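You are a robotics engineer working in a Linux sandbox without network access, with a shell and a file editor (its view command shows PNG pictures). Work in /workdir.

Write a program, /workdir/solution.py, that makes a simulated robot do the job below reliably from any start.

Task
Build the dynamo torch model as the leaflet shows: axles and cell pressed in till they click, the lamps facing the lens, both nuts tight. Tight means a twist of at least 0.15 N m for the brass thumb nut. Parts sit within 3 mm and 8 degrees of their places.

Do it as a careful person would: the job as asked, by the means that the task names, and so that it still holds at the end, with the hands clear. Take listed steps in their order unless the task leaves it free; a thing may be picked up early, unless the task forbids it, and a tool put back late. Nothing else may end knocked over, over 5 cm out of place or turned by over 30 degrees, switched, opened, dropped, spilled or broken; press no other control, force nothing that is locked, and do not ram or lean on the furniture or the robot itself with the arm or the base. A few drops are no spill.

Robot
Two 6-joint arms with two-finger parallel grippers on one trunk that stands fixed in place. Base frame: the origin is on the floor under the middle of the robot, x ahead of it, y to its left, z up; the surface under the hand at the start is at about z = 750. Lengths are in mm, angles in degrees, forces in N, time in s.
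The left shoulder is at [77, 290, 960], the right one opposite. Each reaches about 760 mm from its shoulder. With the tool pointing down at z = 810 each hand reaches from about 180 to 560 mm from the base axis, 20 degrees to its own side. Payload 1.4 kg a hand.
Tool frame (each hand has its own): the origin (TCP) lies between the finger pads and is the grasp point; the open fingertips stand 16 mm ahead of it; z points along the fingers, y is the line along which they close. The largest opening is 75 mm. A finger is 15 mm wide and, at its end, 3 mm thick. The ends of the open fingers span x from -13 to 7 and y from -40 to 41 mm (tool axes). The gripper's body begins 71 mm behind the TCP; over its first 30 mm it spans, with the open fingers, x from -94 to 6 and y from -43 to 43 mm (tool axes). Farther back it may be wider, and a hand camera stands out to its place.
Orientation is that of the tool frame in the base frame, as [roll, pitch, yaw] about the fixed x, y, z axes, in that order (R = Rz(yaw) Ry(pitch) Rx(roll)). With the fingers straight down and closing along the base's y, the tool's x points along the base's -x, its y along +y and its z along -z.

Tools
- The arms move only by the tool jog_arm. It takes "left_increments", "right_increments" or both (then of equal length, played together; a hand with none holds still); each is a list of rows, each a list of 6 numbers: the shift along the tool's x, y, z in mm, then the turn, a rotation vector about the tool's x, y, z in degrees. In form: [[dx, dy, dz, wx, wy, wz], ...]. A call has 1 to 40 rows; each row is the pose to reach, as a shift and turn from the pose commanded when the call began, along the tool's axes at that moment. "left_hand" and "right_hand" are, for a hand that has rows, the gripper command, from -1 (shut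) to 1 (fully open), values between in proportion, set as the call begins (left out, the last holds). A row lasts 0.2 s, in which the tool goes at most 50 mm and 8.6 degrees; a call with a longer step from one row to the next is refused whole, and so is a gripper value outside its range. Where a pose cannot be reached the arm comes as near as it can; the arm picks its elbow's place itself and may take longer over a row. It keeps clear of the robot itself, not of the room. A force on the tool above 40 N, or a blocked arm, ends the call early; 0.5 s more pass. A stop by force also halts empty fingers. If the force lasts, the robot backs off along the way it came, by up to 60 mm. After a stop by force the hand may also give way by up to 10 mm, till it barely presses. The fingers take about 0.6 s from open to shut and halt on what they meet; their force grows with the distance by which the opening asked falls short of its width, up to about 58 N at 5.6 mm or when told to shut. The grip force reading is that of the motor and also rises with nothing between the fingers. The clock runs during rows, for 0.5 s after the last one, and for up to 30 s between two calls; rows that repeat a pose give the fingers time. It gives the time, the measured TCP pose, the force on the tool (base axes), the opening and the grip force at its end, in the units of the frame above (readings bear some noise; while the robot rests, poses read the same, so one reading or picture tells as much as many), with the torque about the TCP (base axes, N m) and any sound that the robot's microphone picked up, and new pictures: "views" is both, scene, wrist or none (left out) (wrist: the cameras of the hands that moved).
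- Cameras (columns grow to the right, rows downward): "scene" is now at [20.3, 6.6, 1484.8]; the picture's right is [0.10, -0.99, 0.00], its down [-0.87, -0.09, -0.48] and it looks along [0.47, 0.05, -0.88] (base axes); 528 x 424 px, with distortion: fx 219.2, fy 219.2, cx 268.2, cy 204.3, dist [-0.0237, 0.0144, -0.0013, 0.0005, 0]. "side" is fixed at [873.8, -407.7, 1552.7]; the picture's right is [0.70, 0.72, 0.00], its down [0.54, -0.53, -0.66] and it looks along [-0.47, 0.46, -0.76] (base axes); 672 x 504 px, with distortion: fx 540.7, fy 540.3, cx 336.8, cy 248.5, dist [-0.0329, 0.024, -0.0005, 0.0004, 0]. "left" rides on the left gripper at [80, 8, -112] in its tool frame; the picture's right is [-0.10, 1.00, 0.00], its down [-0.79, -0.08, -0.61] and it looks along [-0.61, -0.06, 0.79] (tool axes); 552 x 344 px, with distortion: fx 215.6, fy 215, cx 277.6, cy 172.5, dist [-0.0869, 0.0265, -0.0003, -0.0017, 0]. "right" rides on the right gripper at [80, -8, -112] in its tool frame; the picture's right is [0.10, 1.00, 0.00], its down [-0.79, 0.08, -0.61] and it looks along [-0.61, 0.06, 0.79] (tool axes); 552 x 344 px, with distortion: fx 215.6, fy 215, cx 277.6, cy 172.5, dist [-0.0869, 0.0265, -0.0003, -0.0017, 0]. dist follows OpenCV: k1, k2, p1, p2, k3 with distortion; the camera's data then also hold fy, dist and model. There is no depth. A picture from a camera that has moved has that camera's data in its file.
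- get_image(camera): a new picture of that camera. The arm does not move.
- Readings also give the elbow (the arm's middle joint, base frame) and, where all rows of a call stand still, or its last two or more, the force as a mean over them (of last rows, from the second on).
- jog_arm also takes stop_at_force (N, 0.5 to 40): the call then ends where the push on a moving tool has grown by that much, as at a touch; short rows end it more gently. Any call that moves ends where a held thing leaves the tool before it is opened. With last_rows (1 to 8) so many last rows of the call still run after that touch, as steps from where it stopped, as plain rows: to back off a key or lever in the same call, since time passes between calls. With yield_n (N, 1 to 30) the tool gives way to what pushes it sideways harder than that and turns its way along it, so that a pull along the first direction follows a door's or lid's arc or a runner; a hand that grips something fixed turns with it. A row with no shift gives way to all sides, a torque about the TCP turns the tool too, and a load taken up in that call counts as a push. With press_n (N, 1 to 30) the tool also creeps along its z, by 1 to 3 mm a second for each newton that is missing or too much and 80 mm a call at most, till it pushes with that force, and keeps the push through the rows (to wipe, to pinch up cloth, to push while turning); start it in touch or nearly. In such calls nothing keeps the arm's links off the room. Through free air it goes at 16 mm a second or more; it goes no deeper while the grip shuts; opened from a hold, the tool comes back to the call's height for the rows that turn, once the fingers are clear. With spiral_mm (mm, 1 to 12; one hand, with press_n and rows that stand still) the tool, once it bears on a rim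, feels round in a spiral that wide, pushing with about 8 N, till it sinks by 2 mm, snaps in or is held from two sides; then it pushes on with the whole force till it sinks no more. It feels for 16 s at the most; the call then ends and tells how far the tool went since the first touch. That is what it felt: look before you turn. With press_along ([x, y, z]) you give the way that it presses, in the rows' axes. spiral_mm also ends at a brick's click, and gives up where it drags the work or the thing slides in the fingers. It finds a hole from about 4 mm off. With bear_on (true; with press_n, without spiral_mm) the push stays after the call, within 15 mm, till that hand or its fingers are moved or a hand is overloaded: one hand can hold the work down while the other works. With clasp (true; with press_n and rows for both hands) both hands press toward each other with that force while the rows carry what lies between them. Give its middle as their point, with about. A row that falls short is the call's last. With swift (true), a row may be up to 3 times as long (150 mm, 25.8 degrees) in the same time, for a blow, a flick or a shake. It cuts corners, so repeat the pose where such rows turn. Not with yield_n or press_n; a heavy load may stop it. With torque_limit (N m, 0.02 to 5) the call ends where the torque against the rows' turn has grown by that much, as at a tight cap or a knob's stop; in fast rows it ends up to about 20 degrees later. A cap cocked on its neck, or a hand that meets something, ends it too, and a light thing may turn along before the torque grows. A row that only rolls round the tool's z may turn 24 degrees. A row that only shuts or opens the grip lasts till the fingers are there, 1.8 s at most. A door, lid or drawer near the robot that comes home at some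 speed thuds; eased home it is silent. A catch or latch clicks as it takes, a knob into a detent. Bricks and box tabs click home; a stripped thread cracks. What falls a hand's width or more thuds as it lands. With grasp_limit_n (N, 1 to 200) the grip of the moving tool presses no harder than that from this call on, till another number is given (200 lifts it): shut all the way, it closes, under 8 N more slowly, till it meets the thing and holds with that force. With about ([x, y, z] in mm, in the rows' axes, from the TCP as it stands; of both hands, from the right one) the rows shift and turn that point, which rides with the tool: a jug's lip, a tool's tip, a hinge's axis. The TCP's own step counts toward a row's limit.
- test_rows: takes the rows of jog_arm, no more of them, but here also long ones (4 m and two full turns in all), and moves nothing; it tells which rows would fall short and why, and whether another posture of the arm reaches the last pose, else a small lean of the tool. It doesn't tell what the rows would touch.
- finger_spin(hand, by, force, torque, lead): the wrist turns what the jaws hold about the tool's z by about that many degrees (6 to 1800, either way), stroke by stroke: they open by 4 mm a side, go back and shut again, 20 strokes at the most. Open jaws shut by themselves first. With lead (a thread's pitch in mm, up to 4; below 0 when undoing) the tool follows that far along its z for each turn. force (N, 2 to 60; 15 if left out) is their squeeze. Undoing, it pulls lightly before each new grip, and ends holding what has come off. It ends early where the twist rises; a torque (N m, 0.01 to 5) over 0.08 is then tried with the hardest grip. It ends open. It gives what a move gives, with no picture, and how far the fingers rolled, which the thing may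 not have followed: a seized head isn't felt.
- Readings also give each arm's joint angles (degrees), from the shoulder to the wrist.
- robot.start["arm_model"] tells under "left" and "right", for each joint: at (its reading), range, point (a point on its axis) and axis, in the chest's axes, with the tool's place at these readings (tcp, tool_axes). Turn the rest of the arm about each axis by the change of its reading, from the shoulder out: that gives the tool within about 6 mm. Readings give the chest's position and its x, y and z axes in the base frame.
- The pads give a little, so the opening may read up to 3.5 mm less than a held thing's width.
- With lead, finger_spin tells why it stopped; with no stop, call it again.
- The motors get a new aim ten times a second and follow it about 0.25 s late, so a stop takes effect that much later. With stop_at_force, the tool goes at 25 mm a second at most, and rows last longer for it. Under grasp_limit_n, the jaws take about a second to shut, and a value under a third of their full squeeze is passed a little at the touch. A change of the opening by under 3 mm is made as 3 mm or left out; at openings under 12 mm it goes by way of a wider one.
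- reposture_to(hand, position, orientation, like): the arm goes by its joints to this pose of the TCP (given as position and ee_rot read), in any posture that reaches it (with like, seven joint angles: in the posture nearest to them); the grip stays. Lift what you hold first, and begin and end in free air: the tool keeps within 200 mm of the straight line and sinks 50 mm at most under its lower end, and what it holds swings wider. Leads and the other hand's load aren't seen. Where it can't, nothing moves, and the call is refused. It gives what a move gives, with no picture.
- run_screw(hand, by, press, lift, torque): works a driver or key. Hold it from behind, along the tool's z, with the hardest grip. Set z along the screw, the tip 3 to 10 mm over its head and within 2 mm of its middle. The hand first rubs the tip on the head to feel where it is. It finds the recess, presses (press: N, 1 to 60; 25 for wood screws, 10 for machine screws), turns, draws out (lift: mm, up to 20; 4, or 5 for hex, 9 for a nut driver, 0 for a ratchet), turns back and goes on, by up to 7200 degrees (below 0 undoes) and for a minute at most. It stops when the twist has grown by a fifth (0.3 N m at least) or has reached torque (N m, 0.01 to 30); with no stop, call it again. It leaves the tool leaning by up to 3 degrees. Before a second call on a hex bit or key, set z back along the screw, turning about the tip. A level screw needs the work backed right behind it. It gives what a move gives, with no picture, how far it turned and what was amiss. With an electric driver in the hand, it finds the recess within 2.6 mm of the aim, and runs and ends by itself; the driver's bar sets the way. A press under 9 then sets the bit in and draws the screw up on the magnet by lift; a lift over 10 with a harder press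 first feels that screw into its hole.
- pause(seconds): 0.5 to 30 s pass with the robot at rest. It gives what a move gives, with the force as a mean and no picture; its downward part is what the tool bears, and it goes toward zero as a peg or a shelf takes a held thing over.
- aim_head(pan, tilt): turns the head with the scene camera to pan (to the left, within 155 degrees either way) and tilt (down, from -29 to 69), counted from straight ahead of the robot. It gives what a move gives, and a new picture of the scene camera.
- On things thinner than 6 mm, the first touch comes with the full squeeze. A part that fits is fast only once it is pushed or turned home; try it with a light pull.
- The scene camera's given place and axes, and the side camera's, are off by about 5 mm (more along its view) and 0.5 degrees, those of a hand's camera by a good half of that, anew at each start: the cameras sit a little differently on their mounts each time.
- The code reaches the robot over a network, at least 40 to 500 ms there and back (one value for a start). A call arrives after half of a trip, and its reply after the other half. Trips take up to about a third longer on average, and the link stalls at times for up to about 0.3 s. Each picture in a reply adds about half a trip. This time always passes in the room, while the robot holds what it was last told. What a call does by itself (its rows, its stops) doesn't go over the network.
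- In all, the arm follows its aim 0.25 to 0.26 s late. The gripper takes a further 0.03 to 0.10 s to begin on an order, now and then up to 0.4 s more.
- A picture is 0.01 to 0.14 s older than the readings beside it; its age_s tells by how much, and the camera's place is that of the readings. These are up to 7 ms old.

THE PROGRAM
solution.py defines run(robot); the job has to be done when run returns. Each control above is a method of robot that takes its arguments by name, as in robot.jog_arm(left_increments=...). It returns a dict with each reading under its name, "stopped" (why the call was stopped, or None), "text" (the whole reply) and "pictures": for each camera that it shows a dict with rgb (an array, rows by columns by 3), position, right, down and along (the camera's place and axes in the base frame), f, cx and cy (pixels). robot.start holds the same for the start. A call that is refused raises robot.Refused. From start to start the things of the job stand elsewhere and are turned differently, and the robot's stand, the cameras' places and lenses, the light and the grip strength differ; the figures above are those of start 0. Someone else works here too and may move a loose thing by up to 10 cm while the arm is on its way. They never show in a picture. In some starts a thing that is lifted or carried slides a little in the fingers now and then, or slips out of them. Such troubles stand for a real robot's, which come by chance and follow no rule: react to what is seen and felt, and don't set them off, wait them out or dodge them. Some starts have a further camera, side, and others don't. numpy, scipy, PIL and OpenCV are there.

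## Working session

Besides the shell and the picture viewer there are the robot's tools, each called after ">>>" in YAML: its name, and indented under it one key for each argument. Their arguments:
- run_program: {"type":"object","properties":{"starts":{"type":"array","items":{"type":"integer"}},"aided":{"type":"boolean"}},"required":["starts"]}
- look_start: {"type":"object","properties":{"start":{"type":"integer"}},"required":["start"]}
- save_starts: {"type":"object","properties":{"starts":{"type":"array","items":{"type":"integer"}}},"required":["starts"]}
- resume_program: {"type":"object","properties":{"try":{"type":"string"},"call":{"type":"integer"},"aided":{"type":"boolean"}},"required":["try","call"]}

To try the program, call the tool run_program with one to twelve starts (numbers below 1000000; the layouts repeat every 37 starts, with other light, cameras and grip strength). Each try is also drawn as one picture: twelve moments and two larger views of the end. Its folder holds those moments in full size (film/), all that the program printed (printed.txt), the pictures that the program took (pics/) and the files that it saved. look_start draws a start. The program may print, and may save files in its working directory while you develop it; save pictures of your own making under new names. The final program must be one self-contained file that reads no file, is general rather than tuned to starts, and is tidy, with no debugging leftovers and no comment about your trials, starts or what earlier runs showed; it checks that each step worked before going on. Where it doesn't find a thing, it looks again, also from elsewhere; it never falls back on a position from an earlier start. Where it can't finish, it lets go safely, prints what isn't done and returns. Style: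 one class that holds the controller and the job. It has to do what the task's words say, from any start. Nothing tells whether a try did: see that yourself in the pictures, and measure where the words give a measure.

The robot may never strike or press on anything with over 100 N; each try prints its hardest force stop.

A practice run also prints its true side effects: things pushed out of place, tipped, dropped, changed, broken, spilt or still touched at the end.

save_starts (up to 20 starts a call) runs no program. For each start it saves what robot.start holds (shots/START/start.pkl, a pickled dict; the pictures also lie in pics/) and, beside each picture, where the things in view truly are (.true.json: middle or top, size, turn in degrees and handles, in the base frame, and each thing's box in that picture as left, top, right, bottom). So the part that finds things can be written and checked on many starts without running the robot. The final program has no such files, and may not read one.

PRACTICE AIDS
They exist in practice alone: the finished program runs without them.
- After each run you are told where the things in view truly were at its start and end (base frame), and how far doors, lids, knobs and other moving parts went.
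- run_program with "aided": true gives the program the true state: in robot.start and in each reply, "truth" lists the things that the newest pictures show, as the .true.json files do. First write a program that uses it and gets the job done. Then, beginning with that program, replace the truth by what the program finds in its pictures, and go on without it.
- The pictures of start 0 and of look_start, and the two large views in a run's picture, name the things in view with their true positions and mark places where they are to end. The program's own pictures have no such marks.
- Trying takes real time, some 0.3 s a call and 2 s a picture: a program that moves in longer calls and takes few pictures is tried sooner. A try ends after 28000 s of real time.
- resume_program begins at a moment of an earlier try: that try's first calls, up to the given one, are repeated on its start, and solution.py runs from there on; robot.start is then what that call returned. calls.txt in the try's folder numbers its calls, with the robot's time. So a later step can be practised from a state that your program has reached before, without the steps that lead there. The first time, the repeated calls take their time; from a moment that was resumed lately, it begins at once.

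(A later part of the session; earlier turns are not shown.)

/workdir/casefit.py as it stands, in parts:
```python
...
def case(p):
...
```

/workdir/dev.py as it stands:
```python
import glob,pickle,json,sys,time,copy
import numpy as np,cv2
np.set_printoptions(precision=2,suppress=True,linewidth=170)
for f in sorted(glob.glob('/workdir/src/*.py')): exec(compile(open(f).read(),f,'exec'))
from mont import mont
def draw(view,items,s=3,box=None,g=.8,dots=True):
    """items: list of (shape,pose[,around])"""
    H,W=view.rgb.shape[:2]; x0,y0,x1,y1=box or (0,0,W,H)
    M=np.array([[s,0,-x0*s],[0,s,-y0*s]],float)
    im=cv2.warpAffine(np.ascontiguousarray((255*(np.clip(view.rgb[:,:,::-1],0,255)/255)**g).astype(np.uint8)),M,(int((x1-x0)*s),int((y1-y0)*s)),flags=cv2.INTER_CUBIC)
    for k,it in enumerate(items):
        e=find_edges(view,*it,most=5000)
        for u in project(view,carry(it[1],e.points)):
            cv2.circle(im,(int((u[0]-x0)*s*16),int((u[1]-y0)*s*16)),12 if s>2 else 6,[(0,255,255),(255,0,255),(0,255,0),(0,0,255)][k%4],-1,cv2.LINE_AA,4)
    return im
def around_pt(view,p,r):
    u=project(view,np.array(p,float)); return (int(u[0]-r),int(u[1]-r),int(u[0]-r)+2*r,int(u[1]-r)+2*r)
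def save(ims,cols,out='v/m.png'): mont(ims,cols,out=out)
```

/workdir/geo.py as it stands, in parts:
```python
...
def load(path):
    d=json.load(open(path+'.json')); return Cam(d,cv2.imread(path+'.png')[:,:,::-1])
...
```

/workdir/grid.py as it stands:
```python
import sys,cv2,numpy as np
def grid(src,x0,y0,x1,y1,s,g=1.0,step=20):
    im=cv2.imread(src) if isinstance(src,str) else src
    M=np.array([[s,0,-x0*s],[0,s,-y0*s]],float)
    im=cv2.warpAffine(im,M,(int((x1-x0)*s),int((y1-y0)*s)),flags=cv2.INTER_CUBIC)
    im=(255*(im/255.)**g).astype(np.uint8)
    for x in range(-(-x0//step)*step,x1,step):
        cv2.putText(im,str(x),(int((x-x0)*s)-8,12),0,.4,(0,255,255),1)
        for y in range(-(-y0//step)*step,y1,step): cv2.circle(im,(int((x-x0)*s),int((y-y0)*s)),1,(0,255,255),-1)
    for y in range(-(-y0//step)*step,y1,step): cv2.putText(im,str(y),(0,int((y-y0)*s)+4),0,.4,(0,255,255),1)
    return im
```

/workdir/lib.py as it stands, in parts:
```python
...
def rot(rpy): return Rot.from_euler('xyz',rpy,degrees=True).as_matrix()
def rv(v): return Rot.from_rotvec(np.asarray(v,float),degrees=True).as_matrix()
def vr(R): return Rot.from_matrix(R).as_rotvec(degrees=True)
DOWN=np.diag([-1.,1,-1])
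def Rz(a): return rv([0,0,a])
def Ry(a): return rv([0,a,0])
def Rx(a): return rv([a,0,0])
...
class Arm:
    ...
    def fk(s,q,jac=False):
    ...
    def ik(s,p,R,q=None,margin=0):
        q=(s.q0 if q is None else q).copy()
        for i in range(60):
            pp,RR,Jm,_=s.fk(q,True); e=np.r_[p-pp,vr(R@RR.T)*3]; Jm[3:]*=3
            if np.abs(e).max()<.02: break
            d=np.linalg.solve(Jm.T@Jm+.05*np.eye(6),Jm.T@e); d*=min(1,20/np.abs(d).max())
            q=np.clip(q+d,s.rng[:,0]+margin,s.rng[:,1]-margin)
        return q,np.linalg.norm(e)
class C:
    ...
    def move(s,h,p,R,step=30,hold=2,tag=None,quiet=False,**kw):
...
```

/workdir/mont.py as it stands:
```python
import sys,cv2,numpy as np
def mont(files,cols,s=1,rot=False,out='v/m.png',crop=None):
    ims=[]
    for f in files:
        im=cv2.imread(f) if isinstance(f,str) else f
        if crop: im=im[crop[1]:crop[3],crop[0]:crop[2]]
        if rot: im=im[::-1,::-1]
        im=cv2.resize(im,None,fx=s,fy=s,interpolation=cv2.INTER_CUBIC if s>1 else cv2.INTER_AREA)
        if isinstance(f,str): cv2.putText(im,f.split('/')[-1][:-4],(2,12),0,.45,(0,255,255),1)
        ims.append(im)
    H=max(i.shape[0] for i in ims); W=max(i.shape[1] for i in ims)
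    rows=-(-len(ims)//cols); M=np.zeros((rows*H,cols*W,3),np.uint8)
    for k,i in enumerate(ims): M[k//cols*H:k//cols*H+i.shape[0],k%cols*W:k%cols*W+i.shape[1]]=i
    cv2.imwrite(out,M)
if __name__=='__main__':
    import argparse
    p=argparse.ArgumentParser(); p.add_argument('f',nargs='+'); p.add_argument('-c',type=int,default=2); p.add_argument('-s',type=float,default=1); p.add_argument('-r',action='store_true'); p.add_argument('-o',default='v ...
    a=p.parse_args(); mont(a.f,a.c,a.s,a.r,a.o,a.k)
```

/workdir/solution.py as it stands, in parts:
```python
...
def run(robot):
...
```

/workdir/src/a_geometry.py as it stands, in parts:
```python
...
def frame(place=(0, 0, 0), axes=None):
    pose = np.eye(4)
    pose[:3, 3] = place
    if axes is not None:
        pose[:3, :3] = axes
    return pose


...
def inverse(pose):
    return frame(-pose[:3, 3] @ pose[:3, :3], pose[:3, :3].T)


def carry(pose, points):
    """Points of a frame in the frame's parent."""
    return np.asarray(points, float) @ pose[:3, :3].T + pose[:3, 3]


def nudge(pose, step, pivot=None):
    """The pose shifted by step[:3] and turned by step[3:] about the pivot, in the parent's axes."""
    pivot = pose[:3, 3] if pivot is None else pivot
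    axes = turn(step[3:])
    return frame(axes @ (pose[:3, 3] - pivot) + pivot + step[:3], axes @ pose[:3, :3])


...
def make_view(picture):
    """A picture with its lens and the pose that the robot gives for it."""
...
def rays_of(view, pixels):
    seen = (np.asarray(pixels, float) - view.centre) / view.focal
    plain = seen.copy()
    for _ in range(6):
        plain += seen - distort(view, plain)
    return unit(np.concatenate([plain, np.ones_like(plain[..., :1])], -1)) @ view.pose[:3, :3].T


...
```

```bash
cd /workdir; cat > kin1.py <<'E'
from dev import *
from lib import Arm,J,rot
from scipy.optimize import least_squares
P,V=pickle.load(open('V2.pkl','rb'))
for run in('008_start19','008_start3'):
  st=pickle.load(open(f'shots/{run[9:]}/start.pkl','rb'))
  for h in('left','right'):
    A=Arm(st,h); W=[v for v in V if v.run==run and v.h==h]; D=[]
    for v in W:
        q=np.array(v.r[h+'_joint angles'])[J]; p,R,Jm,pts=A.fk(q,True); T=frame(v.r[h+'_position'],rot(v.r[h+'_ee_rot']))
        ax=Jm[3:].T
        ms=[(pts[1]*.5+pts[2]*.5,1,.8),(pts[2]*.5+pts[3]*.5,2,1.0),(pts[4],3,.4),(carry(T,[-30,0,-80]),5,.8)]
        tau=np.array([sum(np.cross((c-pts[i])/1e3,[0,0,-9.81*m])@ax[i] for c,k,m in ms if k>=i) for i in range(6)])
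        D.append((q,T,inverse(T)@v.nom,v.pose,tau,frame(p,R)))
    print(run,h,'fk err',np.abs([gap(d[1],d[5]) for d in D]).max(0),'mount',np.mean([d[2][:3,3] for d in D],0),np.std([d[2][:3,3] for d in D],0),'tau',np.mean([d[4] for d in D],0),np.std([d[4] for d in D],0))
    def res(x,use):
        r=[]
        for q,T,M,C,tau,F in D:
            dq=x[:6]+use[0]*x[18:24]*tau+use[1]*x[24:30]*np.tanh(tau/.03)
            F2=frame(*A.fk(q+dq)); Tt=F2@inverse(F)@T
            Cp=nudge(Tt@nudge(M,x[6:12]),x[12:18]*np.array([1,1,1,use[2],use[2],use[2]]),np.array([350,100,780.]))
            g=gap(C,Cp); g[:3]=carry(C,[0,-50,180])-carry(Cp,[0,-50,180]); r.append(g*[1,1,1,3,3,3])
        return np.r_[np.ravel(r),x*.02]
    for use in((0,0,0),(1,0,0),(1,1,0),(1,1,1)):
        s=least_squares(res,np.zeros(30),args=(use,),loss='soft_l1'); r=s.fun[:-30].reshape(-1,6)/[1,1,1,3,3,3]
        print(use,'rms',r.std(0),'dq',s.x[:6],'cam',s.x[6:12],'base',s.x[12:18],'\n      k',s.x[18:24],'b',s.x[24:])
E
python3 kin1.py
```

```text
008_start19 left fk err [0.55 0.56 0.71 0.07 0.11 0.09] mount [  80.1     8.29 -111.23] [0.28 0.22 0.2 ] tau [ 0.    6.58  4.61  0.54 -0.    0.01] [0.   1.69 0.25 0.34 0.15 0.02]
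(0, 0, 0) rms [0.67 0.8  1.03 0.23 0.27 0.21] dq [-1.    0.56  0.31  1.19 -2.37 -2.47] cam [ -0.26 -10.71   0.77  -0.05   0.23  -4.09] base [ 5.2   3.78 -1.29  0.    0.    0.  ] 
      k [0. 0. 0. 0. 0. 0.] b [0. 0. 0. 0. 0. 0.]
(1, 0, 0) rms [0.7  0.7  0.83 0.17 0.21 0.2 ] dq [-1.11 -0.36 -2.06  1.59 -2.35 -3.39] cam [ -0.11 -12.4    3.45   0.02   0.25  -4.9 ] base [ 4.58  3.37 -2.    0.    0.   -0.  ] 
      k [-0.    0.09  0.42  0.46  0.49  0.7 ] b [0. 0. 0. 0. 0. 0.]
(1, 1, 0) rms [0.65 0.67 0.82 0.16 0.22 0.19] dq [-1.14 -0.14 -1.06  1.34 -2.38 -5.85] cam [ -0.31 -17.7    3.63   0.04   0.31  -7.33] base [ 4.34  3.36 -1.05 -0.   -0.   -0.  ] 
      k [-0.    0.09  0.46  0.39 -0.81  0.98] b [-0.   -0.14 -1.06  0.11  0.23 -0.02]
(1, 1, 1) rms [0.54 0.72 0.37 0.09 0.15 0.12] dq [-2.27  0.28 -0.08  1.17 -2.75  0.15] cam [ 0.03 -4.26  3.26  0.18  0.24 -1.64] base [ 3.7  -1.99  2.58  0.17 -0.97 -1.24] 
      k [ 0.    0.05  0.08  0.46  0.42 -4.67] b [-0.    0.28 -0.08  0.14  0.11  0.25]
008_start19 right fk err [0.61 0.58 0.58 0.09 0.1  0.1 ] mount [  79.87   -8.92 -111.59] [0.8  0.46 0.37] tau [ 0.    7.69  4.7   0.6  -0.02  0.  ] [0.   1.37 0.22 0.29 0.15 0.02]
(0, 0, 0) rms [0.63 0.63 0.83 0.18 0.26 0.2 ] dq [0.28 0.02 0.82 0.2  0.91 6.17] cam [-0.87 -9.9  -2.1   0.03 -0.2  -3.98] base [ 2.48 -0.95 -1.35  0.    0.    0.  ] 
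      k [0. 0. 0. 0. 0. 0.] b [0. 0. 0. 0. 0. 0.]
(1, 0, 0) rms [0.62 0.53 0.74 0.16 0.25 0.2 ] dq [ 0.18 -0.58  0.01  0.44  0.85  3.34] cam [-0.13 -4.05 -1.62  0.06 -0.21 -1.25] base [ 2.08 -0.2  -3.21 -0.   -0.    0.  ] 
      k [ 0.    0.05  0.11  0.36 -0.08  2.86] b [0. 0. 0. 0. 0. 0.]
(1, 1, 0) rms [0.61 0.53 0.74 0.16 0.25 0.2 ] dq [ 0.19 -0.26 -0.01  0.37  0.86  2.71] cam [-0.   -2.67 -1.6   0.07 -0.21 -0.62] base [ 2.09 -0.35 -3.01 -0.   -0.   -0.  ] 
      k [-0.    0.05  0.13  0.32  0.24  1.98] b [ 0.   -0.26 -0.01  0.07 -0.06  0.03]
(1, 1, 1) rms [0.52 0.5  0.39 0.11 0.22 0.14] dq [-0.36 -0.14  0.37  0.28  0.39  2.15] cam [-0.05 -1.3  -1.32 -0.02 -0.2   0.24] base [ 1.02  1.23 -1.07 -0.25 -0.73  0.61] 
      k [ 0.    0.05 -0.02  0.33  0.6  -2.76] b [-0.   -0.14  0.37  0.15 -0.06  0.19]
008_start3 left fk err [0.53 0.53 0.44 0.08 0.1  0.14] mount [  79.55    7.74 -111.13] [0.3  0.41 0.26] tau [ 0.    6.15  4.43  0.34 -0.03  0.01] [0.   1.96 0.27 0.35 0.16 0.02]
(0, 0, 0) rms [0.84 0.85 0.73 0.27 0.21 0.18] dq [0.14 0.12 0.69 1.49 0.82 1.87] cam [-1.64  3.55  1.61  0.01  0.08  0.63] base [ 9.04  2.15 -1.82  0.    0.    0.  ] 
      k [0. 0. 0. 0. 0. 0.] b [0. 0. 0. 0. 0. 0.]
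(1, 0, 0) rms [0.69 0.76 0.7  0.24 0.19 0.18] dq [ 0.08 -0.6   0.41  2.09  0.8   1.92] cam [-1.71  3.81  2.44  0.01  0.08  0.77] base [ 9.06  1.7  -4.61 -0.   -0.   -0.  ] 
      k [ 0.    0.07 -0.05  0.58 -0.14  3.1 ] b [0. 0. 0. 0. 0. 0.]
(1, 1, 0) rms [0.54 0.72 0.71 0.26 0.17 0.17] dq [ 0.09 -0.21  0.25  1.89  0.77 -2.93] cam [-1.06 -6.62  2.19  0.02  0.1  -4.09] base [ 9.03  1.91 -3.94  0.   -0.   -0.  ] 
      k [-0.    0.05 -0.05  0.38 -1.57  4.31] b [-0.   -0.21  0.25  0.1   0.25 -0.07]
(1, 1, 1) rms [0.48 0.64 0.3  0.13 0.12 0.11] dq [-1.22  0.53  0.2   1.64  0.44 -3.18] cam [-1.1  -6.63  3.11  0.14  0.05 -4.55] base [ 8.23 -5.47  5.35 -0.29 -1.37 -1.43] 
      k [ 0.    0.02  0.01  0.35 -0.23  5.3 ] b [-0.    0.53  0.2   0.12  0.21 -0.11]
008_start3 right fk err [0.51 0.57 0.73 0.13 0.14 0.12] mount [  81.15   -8.15 -112.15] [0.83 1.11 0.39] tau [0.   8.14 4.65 0.51 0.04 0.  ] [0.   1.27 0.21 0.27 0.16 0.02]
(0, 0, 0) rms [0.69 0.62 0.83 0.17 0.24 0.18] dq [-0.12  0.5   0.58  0.11  0.36 10.04] cam [ -0.77 -16.56  -5.63  -0.05  -0.14  -9.26] base [ 4.25  0.44 -0.52  0.    0.    0.  ] 
      k [0. 0. 0. 0. 0. 0.] b [0. 0. 0. 0. 0. 0.]
(1, 0, 0) rms [0.72 0.61 0.72 0.13 0.22 0.18] dq [-0.18  0.06 -1.13  0.24  0.3  10.27] cam [ -0.86 -17.15  -4.22   0.    -0.16  -9.55] base [ 3.92  0.65 -0.5   0.   -0.   -0.  ] 
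      k [-0.    0.04  0.35  0.17  0.35 -0.23] b [0. 0. 0. 0. 0. 0.]
(1, 1, 0) rms [0.72 0.59 0.71 0.13 0.2  0.19] dq [-0.19  0.07 -0.54  0.04  0.31 10.64] cam [ -1.03 -18.04  -4.1   -0.01  -0.17  -9.93] base [ 3.77  0.66  0.19  0.    0.   -0.  ] 
      k [0.   0.03 0.36 0.04 0.23 5.78] b [-0.    0.07 -0.54  0.17  0.03 -0.24]
(1, 1, 1) rms [0.68 0.57 0.44 0.07 0.19 0.11] dq [-0.87  0.42  0.29  0.16 -0.34  1.95] cam [ 1.49  1.03 -4.03 -0.02 -0.2  -0.92] base [ 3.49  4.79  6.14  0.22 -1.2   0.8 ] 
      k [-0.    0.04 -0.01  0.34  0.55 -2.67] b [-0.    0.42  0.29  0.14  0.07  0.19]
```

```bash
cd /workdir
python3 - <<'E'
from dev import *
from grid import grid
log=pickle.load(open('runs/008_start19/log.pkl','rb'))
O=[r for r in log if r['tag']=='other']; W=[r for r in log if r['tag']=='own']
ims=[grid(np.ascontiguousarray(O[k]['pictures']['right']['rgb'][:,:,::-1]),150,0,430,230,2.6,.6)[::-1,::-1] for k in (0,2)]
ims+=[grid(np.ascontiguousarray(W[k]['pictures']['left']['rgb'][:,:,::-1]),110,110,470,344,2,.5) for k in (0,2)]
save(ims,2)
E
```

```text
(no output)
```

View /workdir/v/m.png

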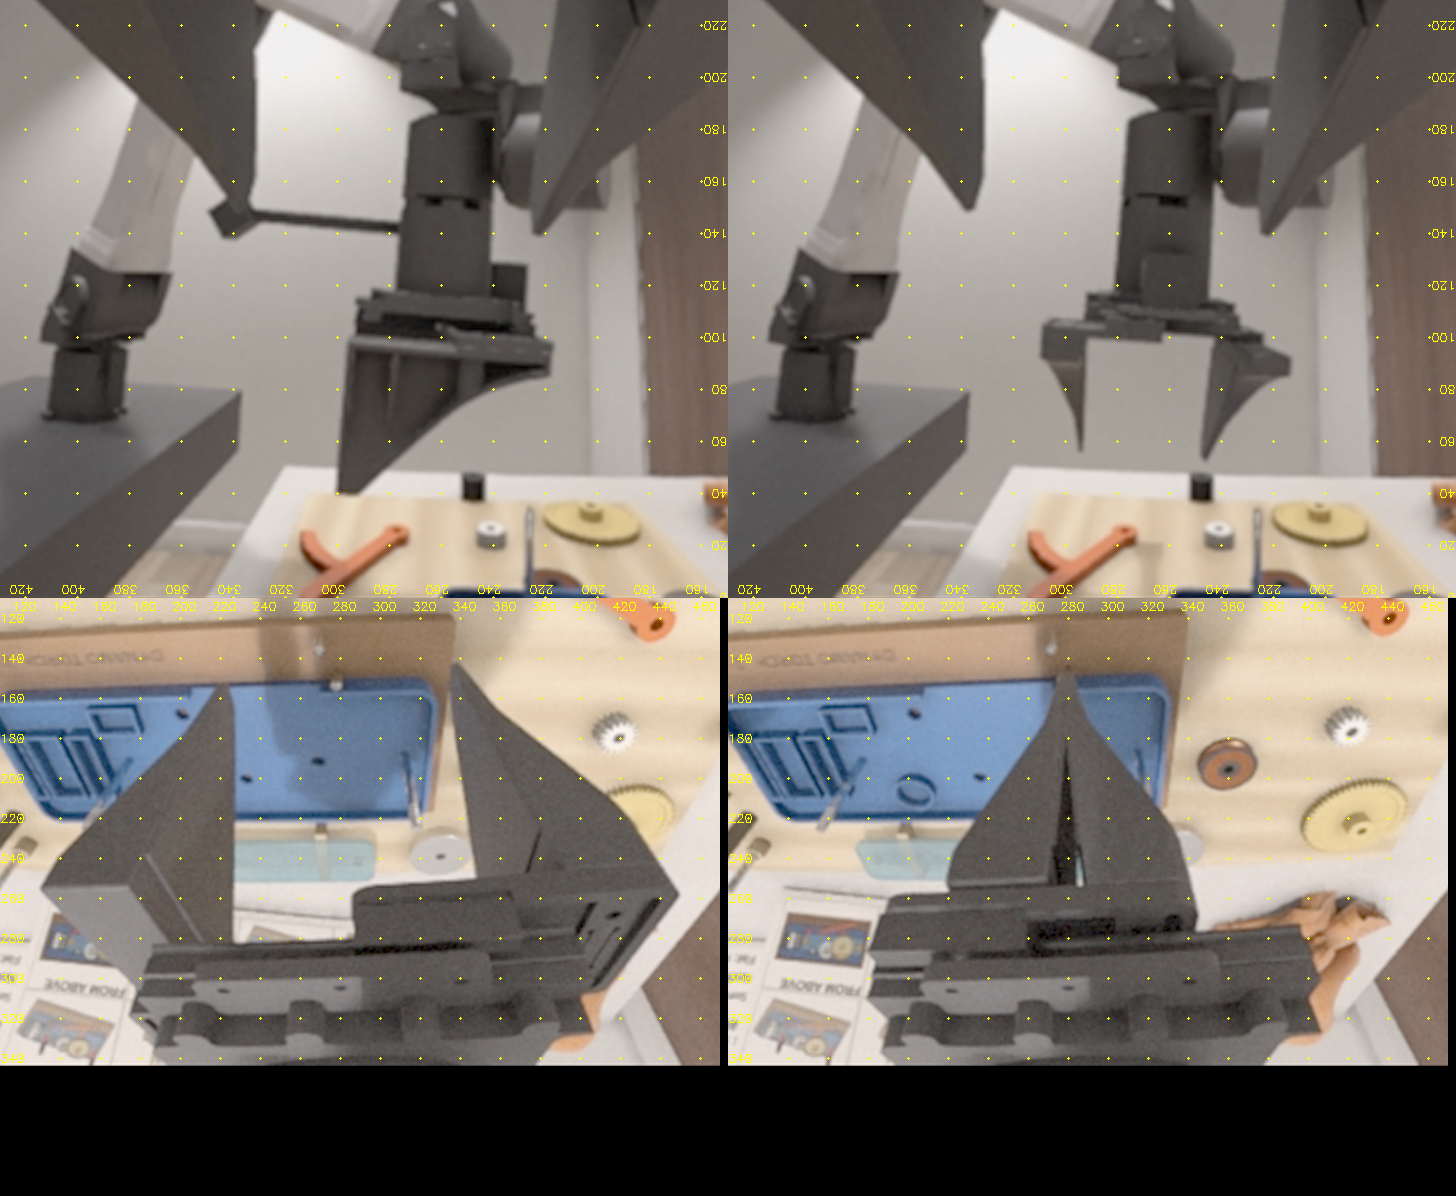

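```bash
cd /workdir; cat > t1.py <<'E'
from dev import *
from lib import Arm,J,rot,Ry,Rz,DOWN
st=pickle.load(open('shots/19/start.pkl','rb')); A=Arm(st,'left')
print(A.pt, A.rng)
for z in (775,830,880,930):
    row=[]
    for ph in (-40,-30,-15,0,10,20,30,40,50,60):
        ok=[]; q=A.q0
        for r in range(60,800,10):
            q2,e=A.ik(np.array([60+r,300,z]),Ry(-ph)@DOWN,np.array([0,30,80,50,90,0.]),2)
            if e<.3 and q2[2]>14: ok.append(r)
        row.append(f'{ph}:{min(ok)}-{max(ok)}' if ok else f'{ph}:-')
    print(z,' '.join(row))
log=pickle.load(open('runs/008_start19/log.pkl','rb')); O=[r for r in log if r['tag']=='other']
for k,pts,ax,val in((0,[(338,488),(358,492),(400,455),(465,398),(550,372),(552,345),(350,340),(358,300),(530,305)],1,-40),(0,[(398,280),(490,280),(404,130),(490,130),(232,218),(210,212),(235,238),(400,228),(610,205),(610,140),(525,268)],1,0),
   (2,[(1081-728,450),(1076-728,405),(1066-728,375),(1042-728,357),(1042-728,322),(1086-728,345),(1205-728,458),(1235-728,410),(1262-728,378),(1290-728,372),(1290-728,352),(1215-728,350),(1087-728,297),(1235-728,303)],0,-10)):
    r=O[k]; v=make_view(r['pictures']['right']); T=frame(r['left_position'],rot(r['left_ee_rot'])); v.pose=inverse(T)@v.pose
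    uv=np.array([(430-x/2.6,230-y/2.6) for x,y in pts]); d=rays_of(v,uv); e=v.pose[:3,3]; print((e+d*((val-e[ax])/d[:,ax])[:,None]).round(0).tolist())
E
python3 t1.py
```

```text
[[  60.   300.   919. ]
 [  74.7  286.4  959.9]
 [ 122.7  242.2 1215.7]
 [ 308.    71.3 1225.1]
 [ 337.2   44.4 1151.2]
 [ 308.1   71.1 1115.8]] [[-148.  173.]
 [ -88.  118.]
 [   2.  175.]
 [ -88.   88.]
 [   2.  178.]
 [-118.  118.]]
775 -40:60-290 -30:60-340 -15:60-420 0:60-480 10:100-530 20:140-570 30:190-610 40:240-650 50:270-690 60:300-720
830 -40:60-260 -30:60-320 -15:60-400 0:60-470 10:60-520 20:60-560 30:80-600 40:190-650 50:250-680 60:300-720
880 -40:60-210 -30:60-270 -15:60-370 0:60-460 10:60-500 20:60-550 30:60-590 40:110-630 50:150-680 60:260-710
930 -40:60-120 -30:60-200 -15:60-320 0:60-420 10:60-480 20:60-530 30:60-570 40:70-620 50:130-660 60:170-700
[[-1.0, -40.0, 4.0], [-11.0, -40.0, 5.0], [-30.0, -40.0, -14.0], [-59.0, -40.0, -44.0], [-100.0, -40.0, -60.0], [-100.0, -40.0, -73.0], [0.0, -40.0, -66.0], [-2.0, -40.0, -86.0], [-88.0, -40.0, -91.0]]
[[-20.0, 0.0, -97.0], [-73.0, 0.0, -102.0], [-16.0, 0.0, -187.0], [-68.0, 0.0, -191.0], [83.0, 0.0, -124.0], [97.0, 0.0, -127.0], [79.0, 0.0, -113.0], [-18.0, 0.0, -127.0], [-141.0, 0.0, -151.0], [-141.0, 0.0, -191.0], [-93.0, 0.0, -111.0]]
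[[-10.0, -39.0, 6.0], [-10.0, -44.0, -20.0], [-10.0, -52.0, -37.0], [-10.0, -68.0, -46.0], [-10.0, -70.0, -67.0], [-10.0, -41.0, -56.0], [-10.0, 35.0, 4.0], [-10.0, 52.0, -25.0], [-10.0, 67.0, -45.0], [-10.0, 84.0, -50.0], [-10.0, 83.0, -62.0], [-10.0, 38.0, -59.0], [-10.0, -43.0, -85.0], [-10.0, 48.0, -89.0]]
```

```bash
cd /workdir
cat > solution.py <<'E'
import sys; sys.path.insert(0,'/workdir')
from lib import *
def pose_for(h,t,yaw=0,tilt=0,dist=165,off=22,roll=0):
    R=Rz(yaw)@Ry(-tilt)@Rx(roll)@DOWN
    cam=np.array([80,8 if h=='left' else -8,-112.])
    d=np.array([-np.sin(np.radians(off)),0,np.cos(np.radians(off))])
    return np.array(t,float)-R@(cam+d*dist),R
def run(robot):
    c=C(robot); rng=np.random.default_rng(1)
    T=robot.start['truth']; case=[t for t in T if t['name']=='torch model case'][0]['centre']
    park={'left':[280,380,985],'right':[280,-330,985]}
    lens=[t for t in T if t['name']=='model lens'][0]['centre']; bx,by=lens[0]+18,lens[1]+340
    tg={'left':[t['centre'] for t in T if t['name'] in('toothed lever','copper coil','yellow gear','black pinion','short white pinion','model flywheel','clear cover')],
        'right':[t['centre'] for t in T if t['name'] in('red switch block','lamp board','model reflector','model lens','steel axle')]+[[bx-110,by-300,770],[bx+60,by-330,770],[bx-40,by-390,760]]}
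    for h,o in(('left','right'),('right','left')):
        c.move(o,park[o],DOWN,quiet=True)
        for t in [case]*3+tg[h]:
          n=0
          for tries in range(400):
            if n>=(1 if t is case else 4): break
            p,R=pose_for(h,t,rng.uniform(-130,130),rng.uniform(-15,45) if n%2 else rng.uniform(25,50),rng.uniform(165,200) if t is not case else 260,rng.uniform(10,25),rng.uniform(-25,25))
            pts=np.array([[0,40,16],[0,-40,16],[100,0,-100],[-94,43,-71],[-94,-43,-71]])@R.T+p
            if pts[:,2].min()<(862 if np.abs(p[:2]-case[:2]).max()<230 else 835) or p[0]>bx+200 or pts[:,0].min()<175: continue
            if np.linalg.norm(vr(R@c.cmd[h][1].T))>130: continue
            p0,R0=c.cmd[h]; ok=True; q=c.q(h)
            for s in np.linspace(.1,1,10):
                pp,RR=p0+(p-p0)*s,rv(vr(R@R0.T)*s)@R0
                q,e=c.arm[h].ik(pp,RR,q,4); ok&=e<.5 and (np.array([[0,40,16],[0,-40,16],[100,0,-100]])@RR.T+pp)[:,2].min()>(860 if np.abs(pp[:2]-case[:2]).max()<200 else 830)
                if not ok: break
            if not ok: continue
            c.move(h,p,R,views='wrist',tag=tuple(t),quiet=True,hold=3); n+=1
        p=c.cmd[h][0]; c.move(h,p+[0,0,20],c.cmd[h][1],quiet=True)
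        c.move(h,park[h],DOWN,quiet=True)
    c.save()
E
```

```text
(no output)
```

>>> run_program:
  starts: [26,15,29,7]
  aided: true

```text
start 26: the program ran to its end; ended at 129 s after 41 calls; force stops 0; side effects: none; picture: runs/009_start26/film.png
truly, at the start (base frame, mm): torch model case middle [355.0, 95.0, 805.0], turned -90.0 degrees; toothed lever middle [239.0, 387.0, 765.0], turned 72.0 degrees; black pinion middle [384.0, 460.0, 772.0], turned -117.0 degrees; copper coil middle [355.0, 355.0, 766.0], turned -23.0 degrees; model flywheel middle [219.0, 106.0, 766.0], turned 24.0 degrees; short white pinion middle [485.0, 255.0, 767.0], turned -153.0 degrees; yellow gear middle [476.0, 369.0, 769.0], turned 48.0 degrees; red switch block middle [225.0, -41.0, 770.0], turned -49.0 degrees; lamp board middle [294.0, -106.0, 780.0], turned -64.0 degrees; model reflector middle [198.0, -317.0, 760.0], turned 166.0 degrees; model lens middle [337.0, -245.0, 780.0], turned -90.0 degrees; spacer sleeve middle [449.0, -92.0, 784.0], turned -68.0 degrees; spacer sleeve middle [498.0, -272.0, 784.0], turned -148.0 degrees; clear cover middle [492.0, 95.0, 776.0], turned -90.0 degrees; steel axle middle [487.0, -120.0, 787.0], turned -90.0 degrees; steel axle middle [487.0, -175.0, 787.0], turned -90.0 degrees
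truly, at the end (base frame, mm): torch model case middle [355.0, 95.0, 805.0], turned -90.0 degrees; toothed lever middle [239.0, 387.0, 765.0], turned 72.0 degrees; black pinion middle [384.0, 460.0, 772.0], turned -117.0 degrees; copper coil middle [355.0, 355.0, 766.0], turned -23.0 degrees; model flywheel middle [219.0, 106.0, 766.0], turned 24.0 degrees; short white pinion middle [485.0, 255.0, 767.0], turned -153.0 degrees; yellow gear middle [476.0, 369.0, 769.0], turned 48.0 degrees; red switch block middle [225.0, -41.0, 770.0], turned -49.0 degrees; lamp board middle [294.0, -106.0, 780.0], turned -64.0 degrees; model reflector middle [198.0, -317.0, 760.0], turned 166.0 degrees; model lens middle [337.0, -245.0, 780.0], turned -90.0 degrees; spacer sleeve middle [449.0, -92.0, 784.0], turned -68.0 degrees; spacer sleeve middle [498.0, -272.0, 784.0], turned -148.0 degrees; clear cover middle [492.0, 95.0, 776.0], turned -90.0 degrees; steel axle middle [487.0, -120.0, 787.0], turned -90.0 degrees; steel axle middle [487.0, -175.0, 787.0], turned -90.0 degrees

start 15: the program ran to its end; ended at 167 s after 53 calls; force stops 0; side effects: none; picture: runs/009_start15/film.png
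truly, at the start (base frame, mm): torch model case middle [355.0, 95.0, 805.0], turned -90.0 degrees; toothed lever middle [237.0, 370.0, 765.0], turned 129.0 degrees; black pinion middle [367.0, 435.0, 772.0], turned -90.0 degrees; copper coil middle [198.0, 118.0, 766.0], turned -76.0 degrees; model flywheel middle [498.0, 286.0, 766.0], turned 17.0 degrees; short white pinion middle [394.0, 377.0, 767.0], turned -3.0 degrees; yellow gear middle [467.0, 415.0, 769.0], turned -90.0 degrees; red switch block middle [210.0, -141.0, 770.0], turned -146.0 degrees; lamp board middle [294.0, -127.0, 780.0], turned 27.0 degrees; model reflector middle [437.0, -242.0, 778.0], turned 58.0 degrees; model lens middle [337.0, -245.0, 780.0], turned -90.0 degrees; spacer sleeve middle [388.0, -141.0, 784.0], turned 68.0 degrees; spacer sleeve middle [445.0, -168.0, 784.0], turned 24.0 degrees; clear cover middle [492.0, 95.0, 776.0], turned -90.0 degrees; steel axle middle [487.0, -120.0, 787.0], turned -90.0 degrees; steel axle middle [487.0, -175.0, 787.0], turned -90.0 degrees
truly, at the end (base frame, mm): torch model case middle [355.0, 95.0, 805.0], turned -90.0 degrees; toothed lever middle [237.0, 370.0, 765.0], turned 129.0 degrees; black pinion middle [367.0, 435.0, 772.0], turned -90.0 degrees; copper coil middle [198.0, 118.0, 766.0], turned -76.0 degrees; model flywheel middle [498.0, 286.0, 766.0], turned 17.0 degrees; short white pinion middle [394.0, 377.0, 767.0], turned -3.0 degrees; yellow gear middle [467.0, 415.0, 769.0], turned -90.0 degrees; red switch block middle [210.0, -141.0, 770.0], turned -146.0 degrees; lamp board middle [294.0, -127.0, 780.0], turned 27.0 degrees; model reflector middle [437.0, -242.0, 778.0], turned 58.0 degrees; model lens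 middle [337.0, -245.0, 780.0], turned -90.0 degrees; spacer sleeve middle [388.0, -141.0, 784.0], turned 68.0 degrees; spacer sleeve middle [445.0, -168.0, 784.0], turned 24.0 degrees; clear cover middle [492.0, 95.0, 776.0], turned -90.0 degrees; steel axle middle [487.0, -120.0, 787.0], turned -90.0 degrees; steel axle middle [487.0, -175.0, 787.0], turned -90.0 degrees

start 29: the program ran to its end; ended at 150 s after 46 calls; force stops 0; side effects: none; picture: runs/009_start29/film.png
truly, at the start (base frame, mm): torch model case middle [355.0, 145.0, 805.0], turned -90.0 degrees; toothed lever middle [260.0, 412.0, 765.0], turned -164.0 degrees; black pinion middle [389.0, 538.0, 761.0], turned 176.0 degrees; copper coil middle [392.0, 360.0, 766.0], turned -90.0 degrees; model flywheel middle [539.0, 388.0, 764.0], turned -148.0 degrees; short white pinion middle [219.0, 138.0, 767.0], turned 155.0 degrees; yellow gear middle [431.0, 450.0, 769.0], turned -171.0 degrees; red switch block middle [237.0, 26.0, 770.0], turned -34.0 degrees; lamp board middle [245.0, -66.0, 780.0], turned 71.0 degrees; model reflector middle [405.0, -147.0, 778.0], turned -140.0 degrees; model lens middle [337.0, -195.0, 780.0], turned -90.0 degrees; spacer sleeve middle [422.0, -70.0, 784.0], turned -90.0 degrees; spacer sleeve middle [474.0, -259.0, 757.0], turned 175.0 degrees; clear cover middle [492.0, 145.0, 776.0], turned -90.0 degrees; steel axle middle [487.0, -70.0, 787.0], turned -90.0 degrees; steel axle middle [487.0, -125.0, 787.0], turned -90.0 degrees
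truly, at the end (base frame, mm): torch model case middle [355.0, 145.0, 805.0], turned -90.0 degrees; toothed lever middle [260.0, 412.0, 765.0], turned -164.0 degrees; black pinion middle [389.0, 538.0, 761.0], turned 176.0 degrees; copper coil middle [392.0, 360.0, 766.0], turned -90.0 degrees; model flywheel middle [539.0, 388.0, 764.0], turned -148.0 degrees; short white pinion middle [219.0, 138.0, 767.0], turned 155.0 degrees; yellow gear middle [431.0, 450.0, 769.0], turned -171.0 degrees; red switch block middle [237.0, 26.0, 770.0], turned -34.0 degrees; lamp board middle [245.0, -66.0, 780.0], turned 71.0 degrees; model reflector middle [405.0, -147.0, 778.0], turned -140.0 degrees; model lens middle [337.0, -195.0, 780.0], turned -90.0 degrees; spacer sleeve middle [422.0, -70.0, 784.0], turned -90.0 degrees; spacer sleeve middle [474.0, -259.0, 757.0], turned 175.0 degrees; clear cover middle [492.0, 145.0, 776.0], turned -90.0 degrees; steel axle middle [487.0, -70.0, 787.0], turned -90.0 degrees; steel axle middle [487.0, -125.0, 787.0], turned -90.0 degrees

start 7: the program ran to its end; ended at 151 s after 48 calls; force stops 0; side effects: none; picture: runs/009_start7/film.png
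truly, at the start (base frame, mm): torch model case middle [355.0, 45.0, 805.0], turned -90.0 degrees; toothed lever middle [266.0, 313.0, 765.0], turned -90.0 degrees; black pinion middle [218.0, 404.0, 772.0], turned 89.0 degrees; copper coil middle [392.0, 260.0, 766.0], turned -90.0 degrees; model flywheel middle [492.0, 248.0, 766.0], turned 104.0 degrees; short white pinion middle [367.0, 325.0, 767.0], turned -90.0 degrees; yellow gear middle [467.0, 365.0, 769.0], turned -90.0 degrees; red switch block middle [251.0, -97.0, 770.0], turned 160.0 degrees; lamp board middle [393.0, -156.0, 780.0], turned 115.0 degrees; model reflector middle [330.0, -354.0, 768.0], turned 111.0 degrees; model lens middle [337.0, -295.0, 780.0], turned -90.0 degrees; spacer sleeve middle [458.0, -173.0, 784.0], turned 78.0 degrees; spacer sleeve middle [512.0, -287.0, 784.0], turned 91.0 degrees; clear cover middle [492.0, 45.0, 776.0], turned -90.0 degrees; steel axle middle [487.0, -170.0, 787.0], turned -90.0 degrees; steel axle middle [487.0, -225.0, 787.0], turned -90.0 degrees
truly, at the end (base frame, mm): torch model case middle [355.0, 45.0, 805.0], turned -90.0 degrees; toothed lever middle [266.0, 313.0, 765.0], turned -90.0 degrees; black pinion middle [218.0, 404.0, 772.0], turned 89.0 degrees; copper coil middle [392.0, 260.0, 766.0], turned -90.0 degrees; model flywheel middle [492.0, 248.0, 766.0], turned 104.0 degrees; short white pinion middle [367.0, 325.0, 767.0], turned -90.0 degrees; yellow gear middle [467.0, 365.0, 769.0], turned -90.0 degrees; red switch block middle [251.0, -97.0, 770.0], turned 160.0 degrees; lamp board middle [393.0, -156.0, 780.0], turned 115.0 degrees; model reflector middle [330.0, -354.0, 768.0], turned 111.0 degrees; model lens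 middle [337.0, -295.0, 780.0], turned -90.0 degrees; spacer sleeve middle [458.0, -173.0, 784.0], turned 78.0 degrees; spacer sleeve middle [512.0, -287.0, 784.0], turned 91.0 degrees; clear cover middle [492.0, 45.0, 776.0], turned -90.0 degrees; steel axle middle [487.0, -170.0, 787.0], turned -90.0 degrees; steel axle middle [487.0, -225.0, 787.0], turned -90.0 degrees
```

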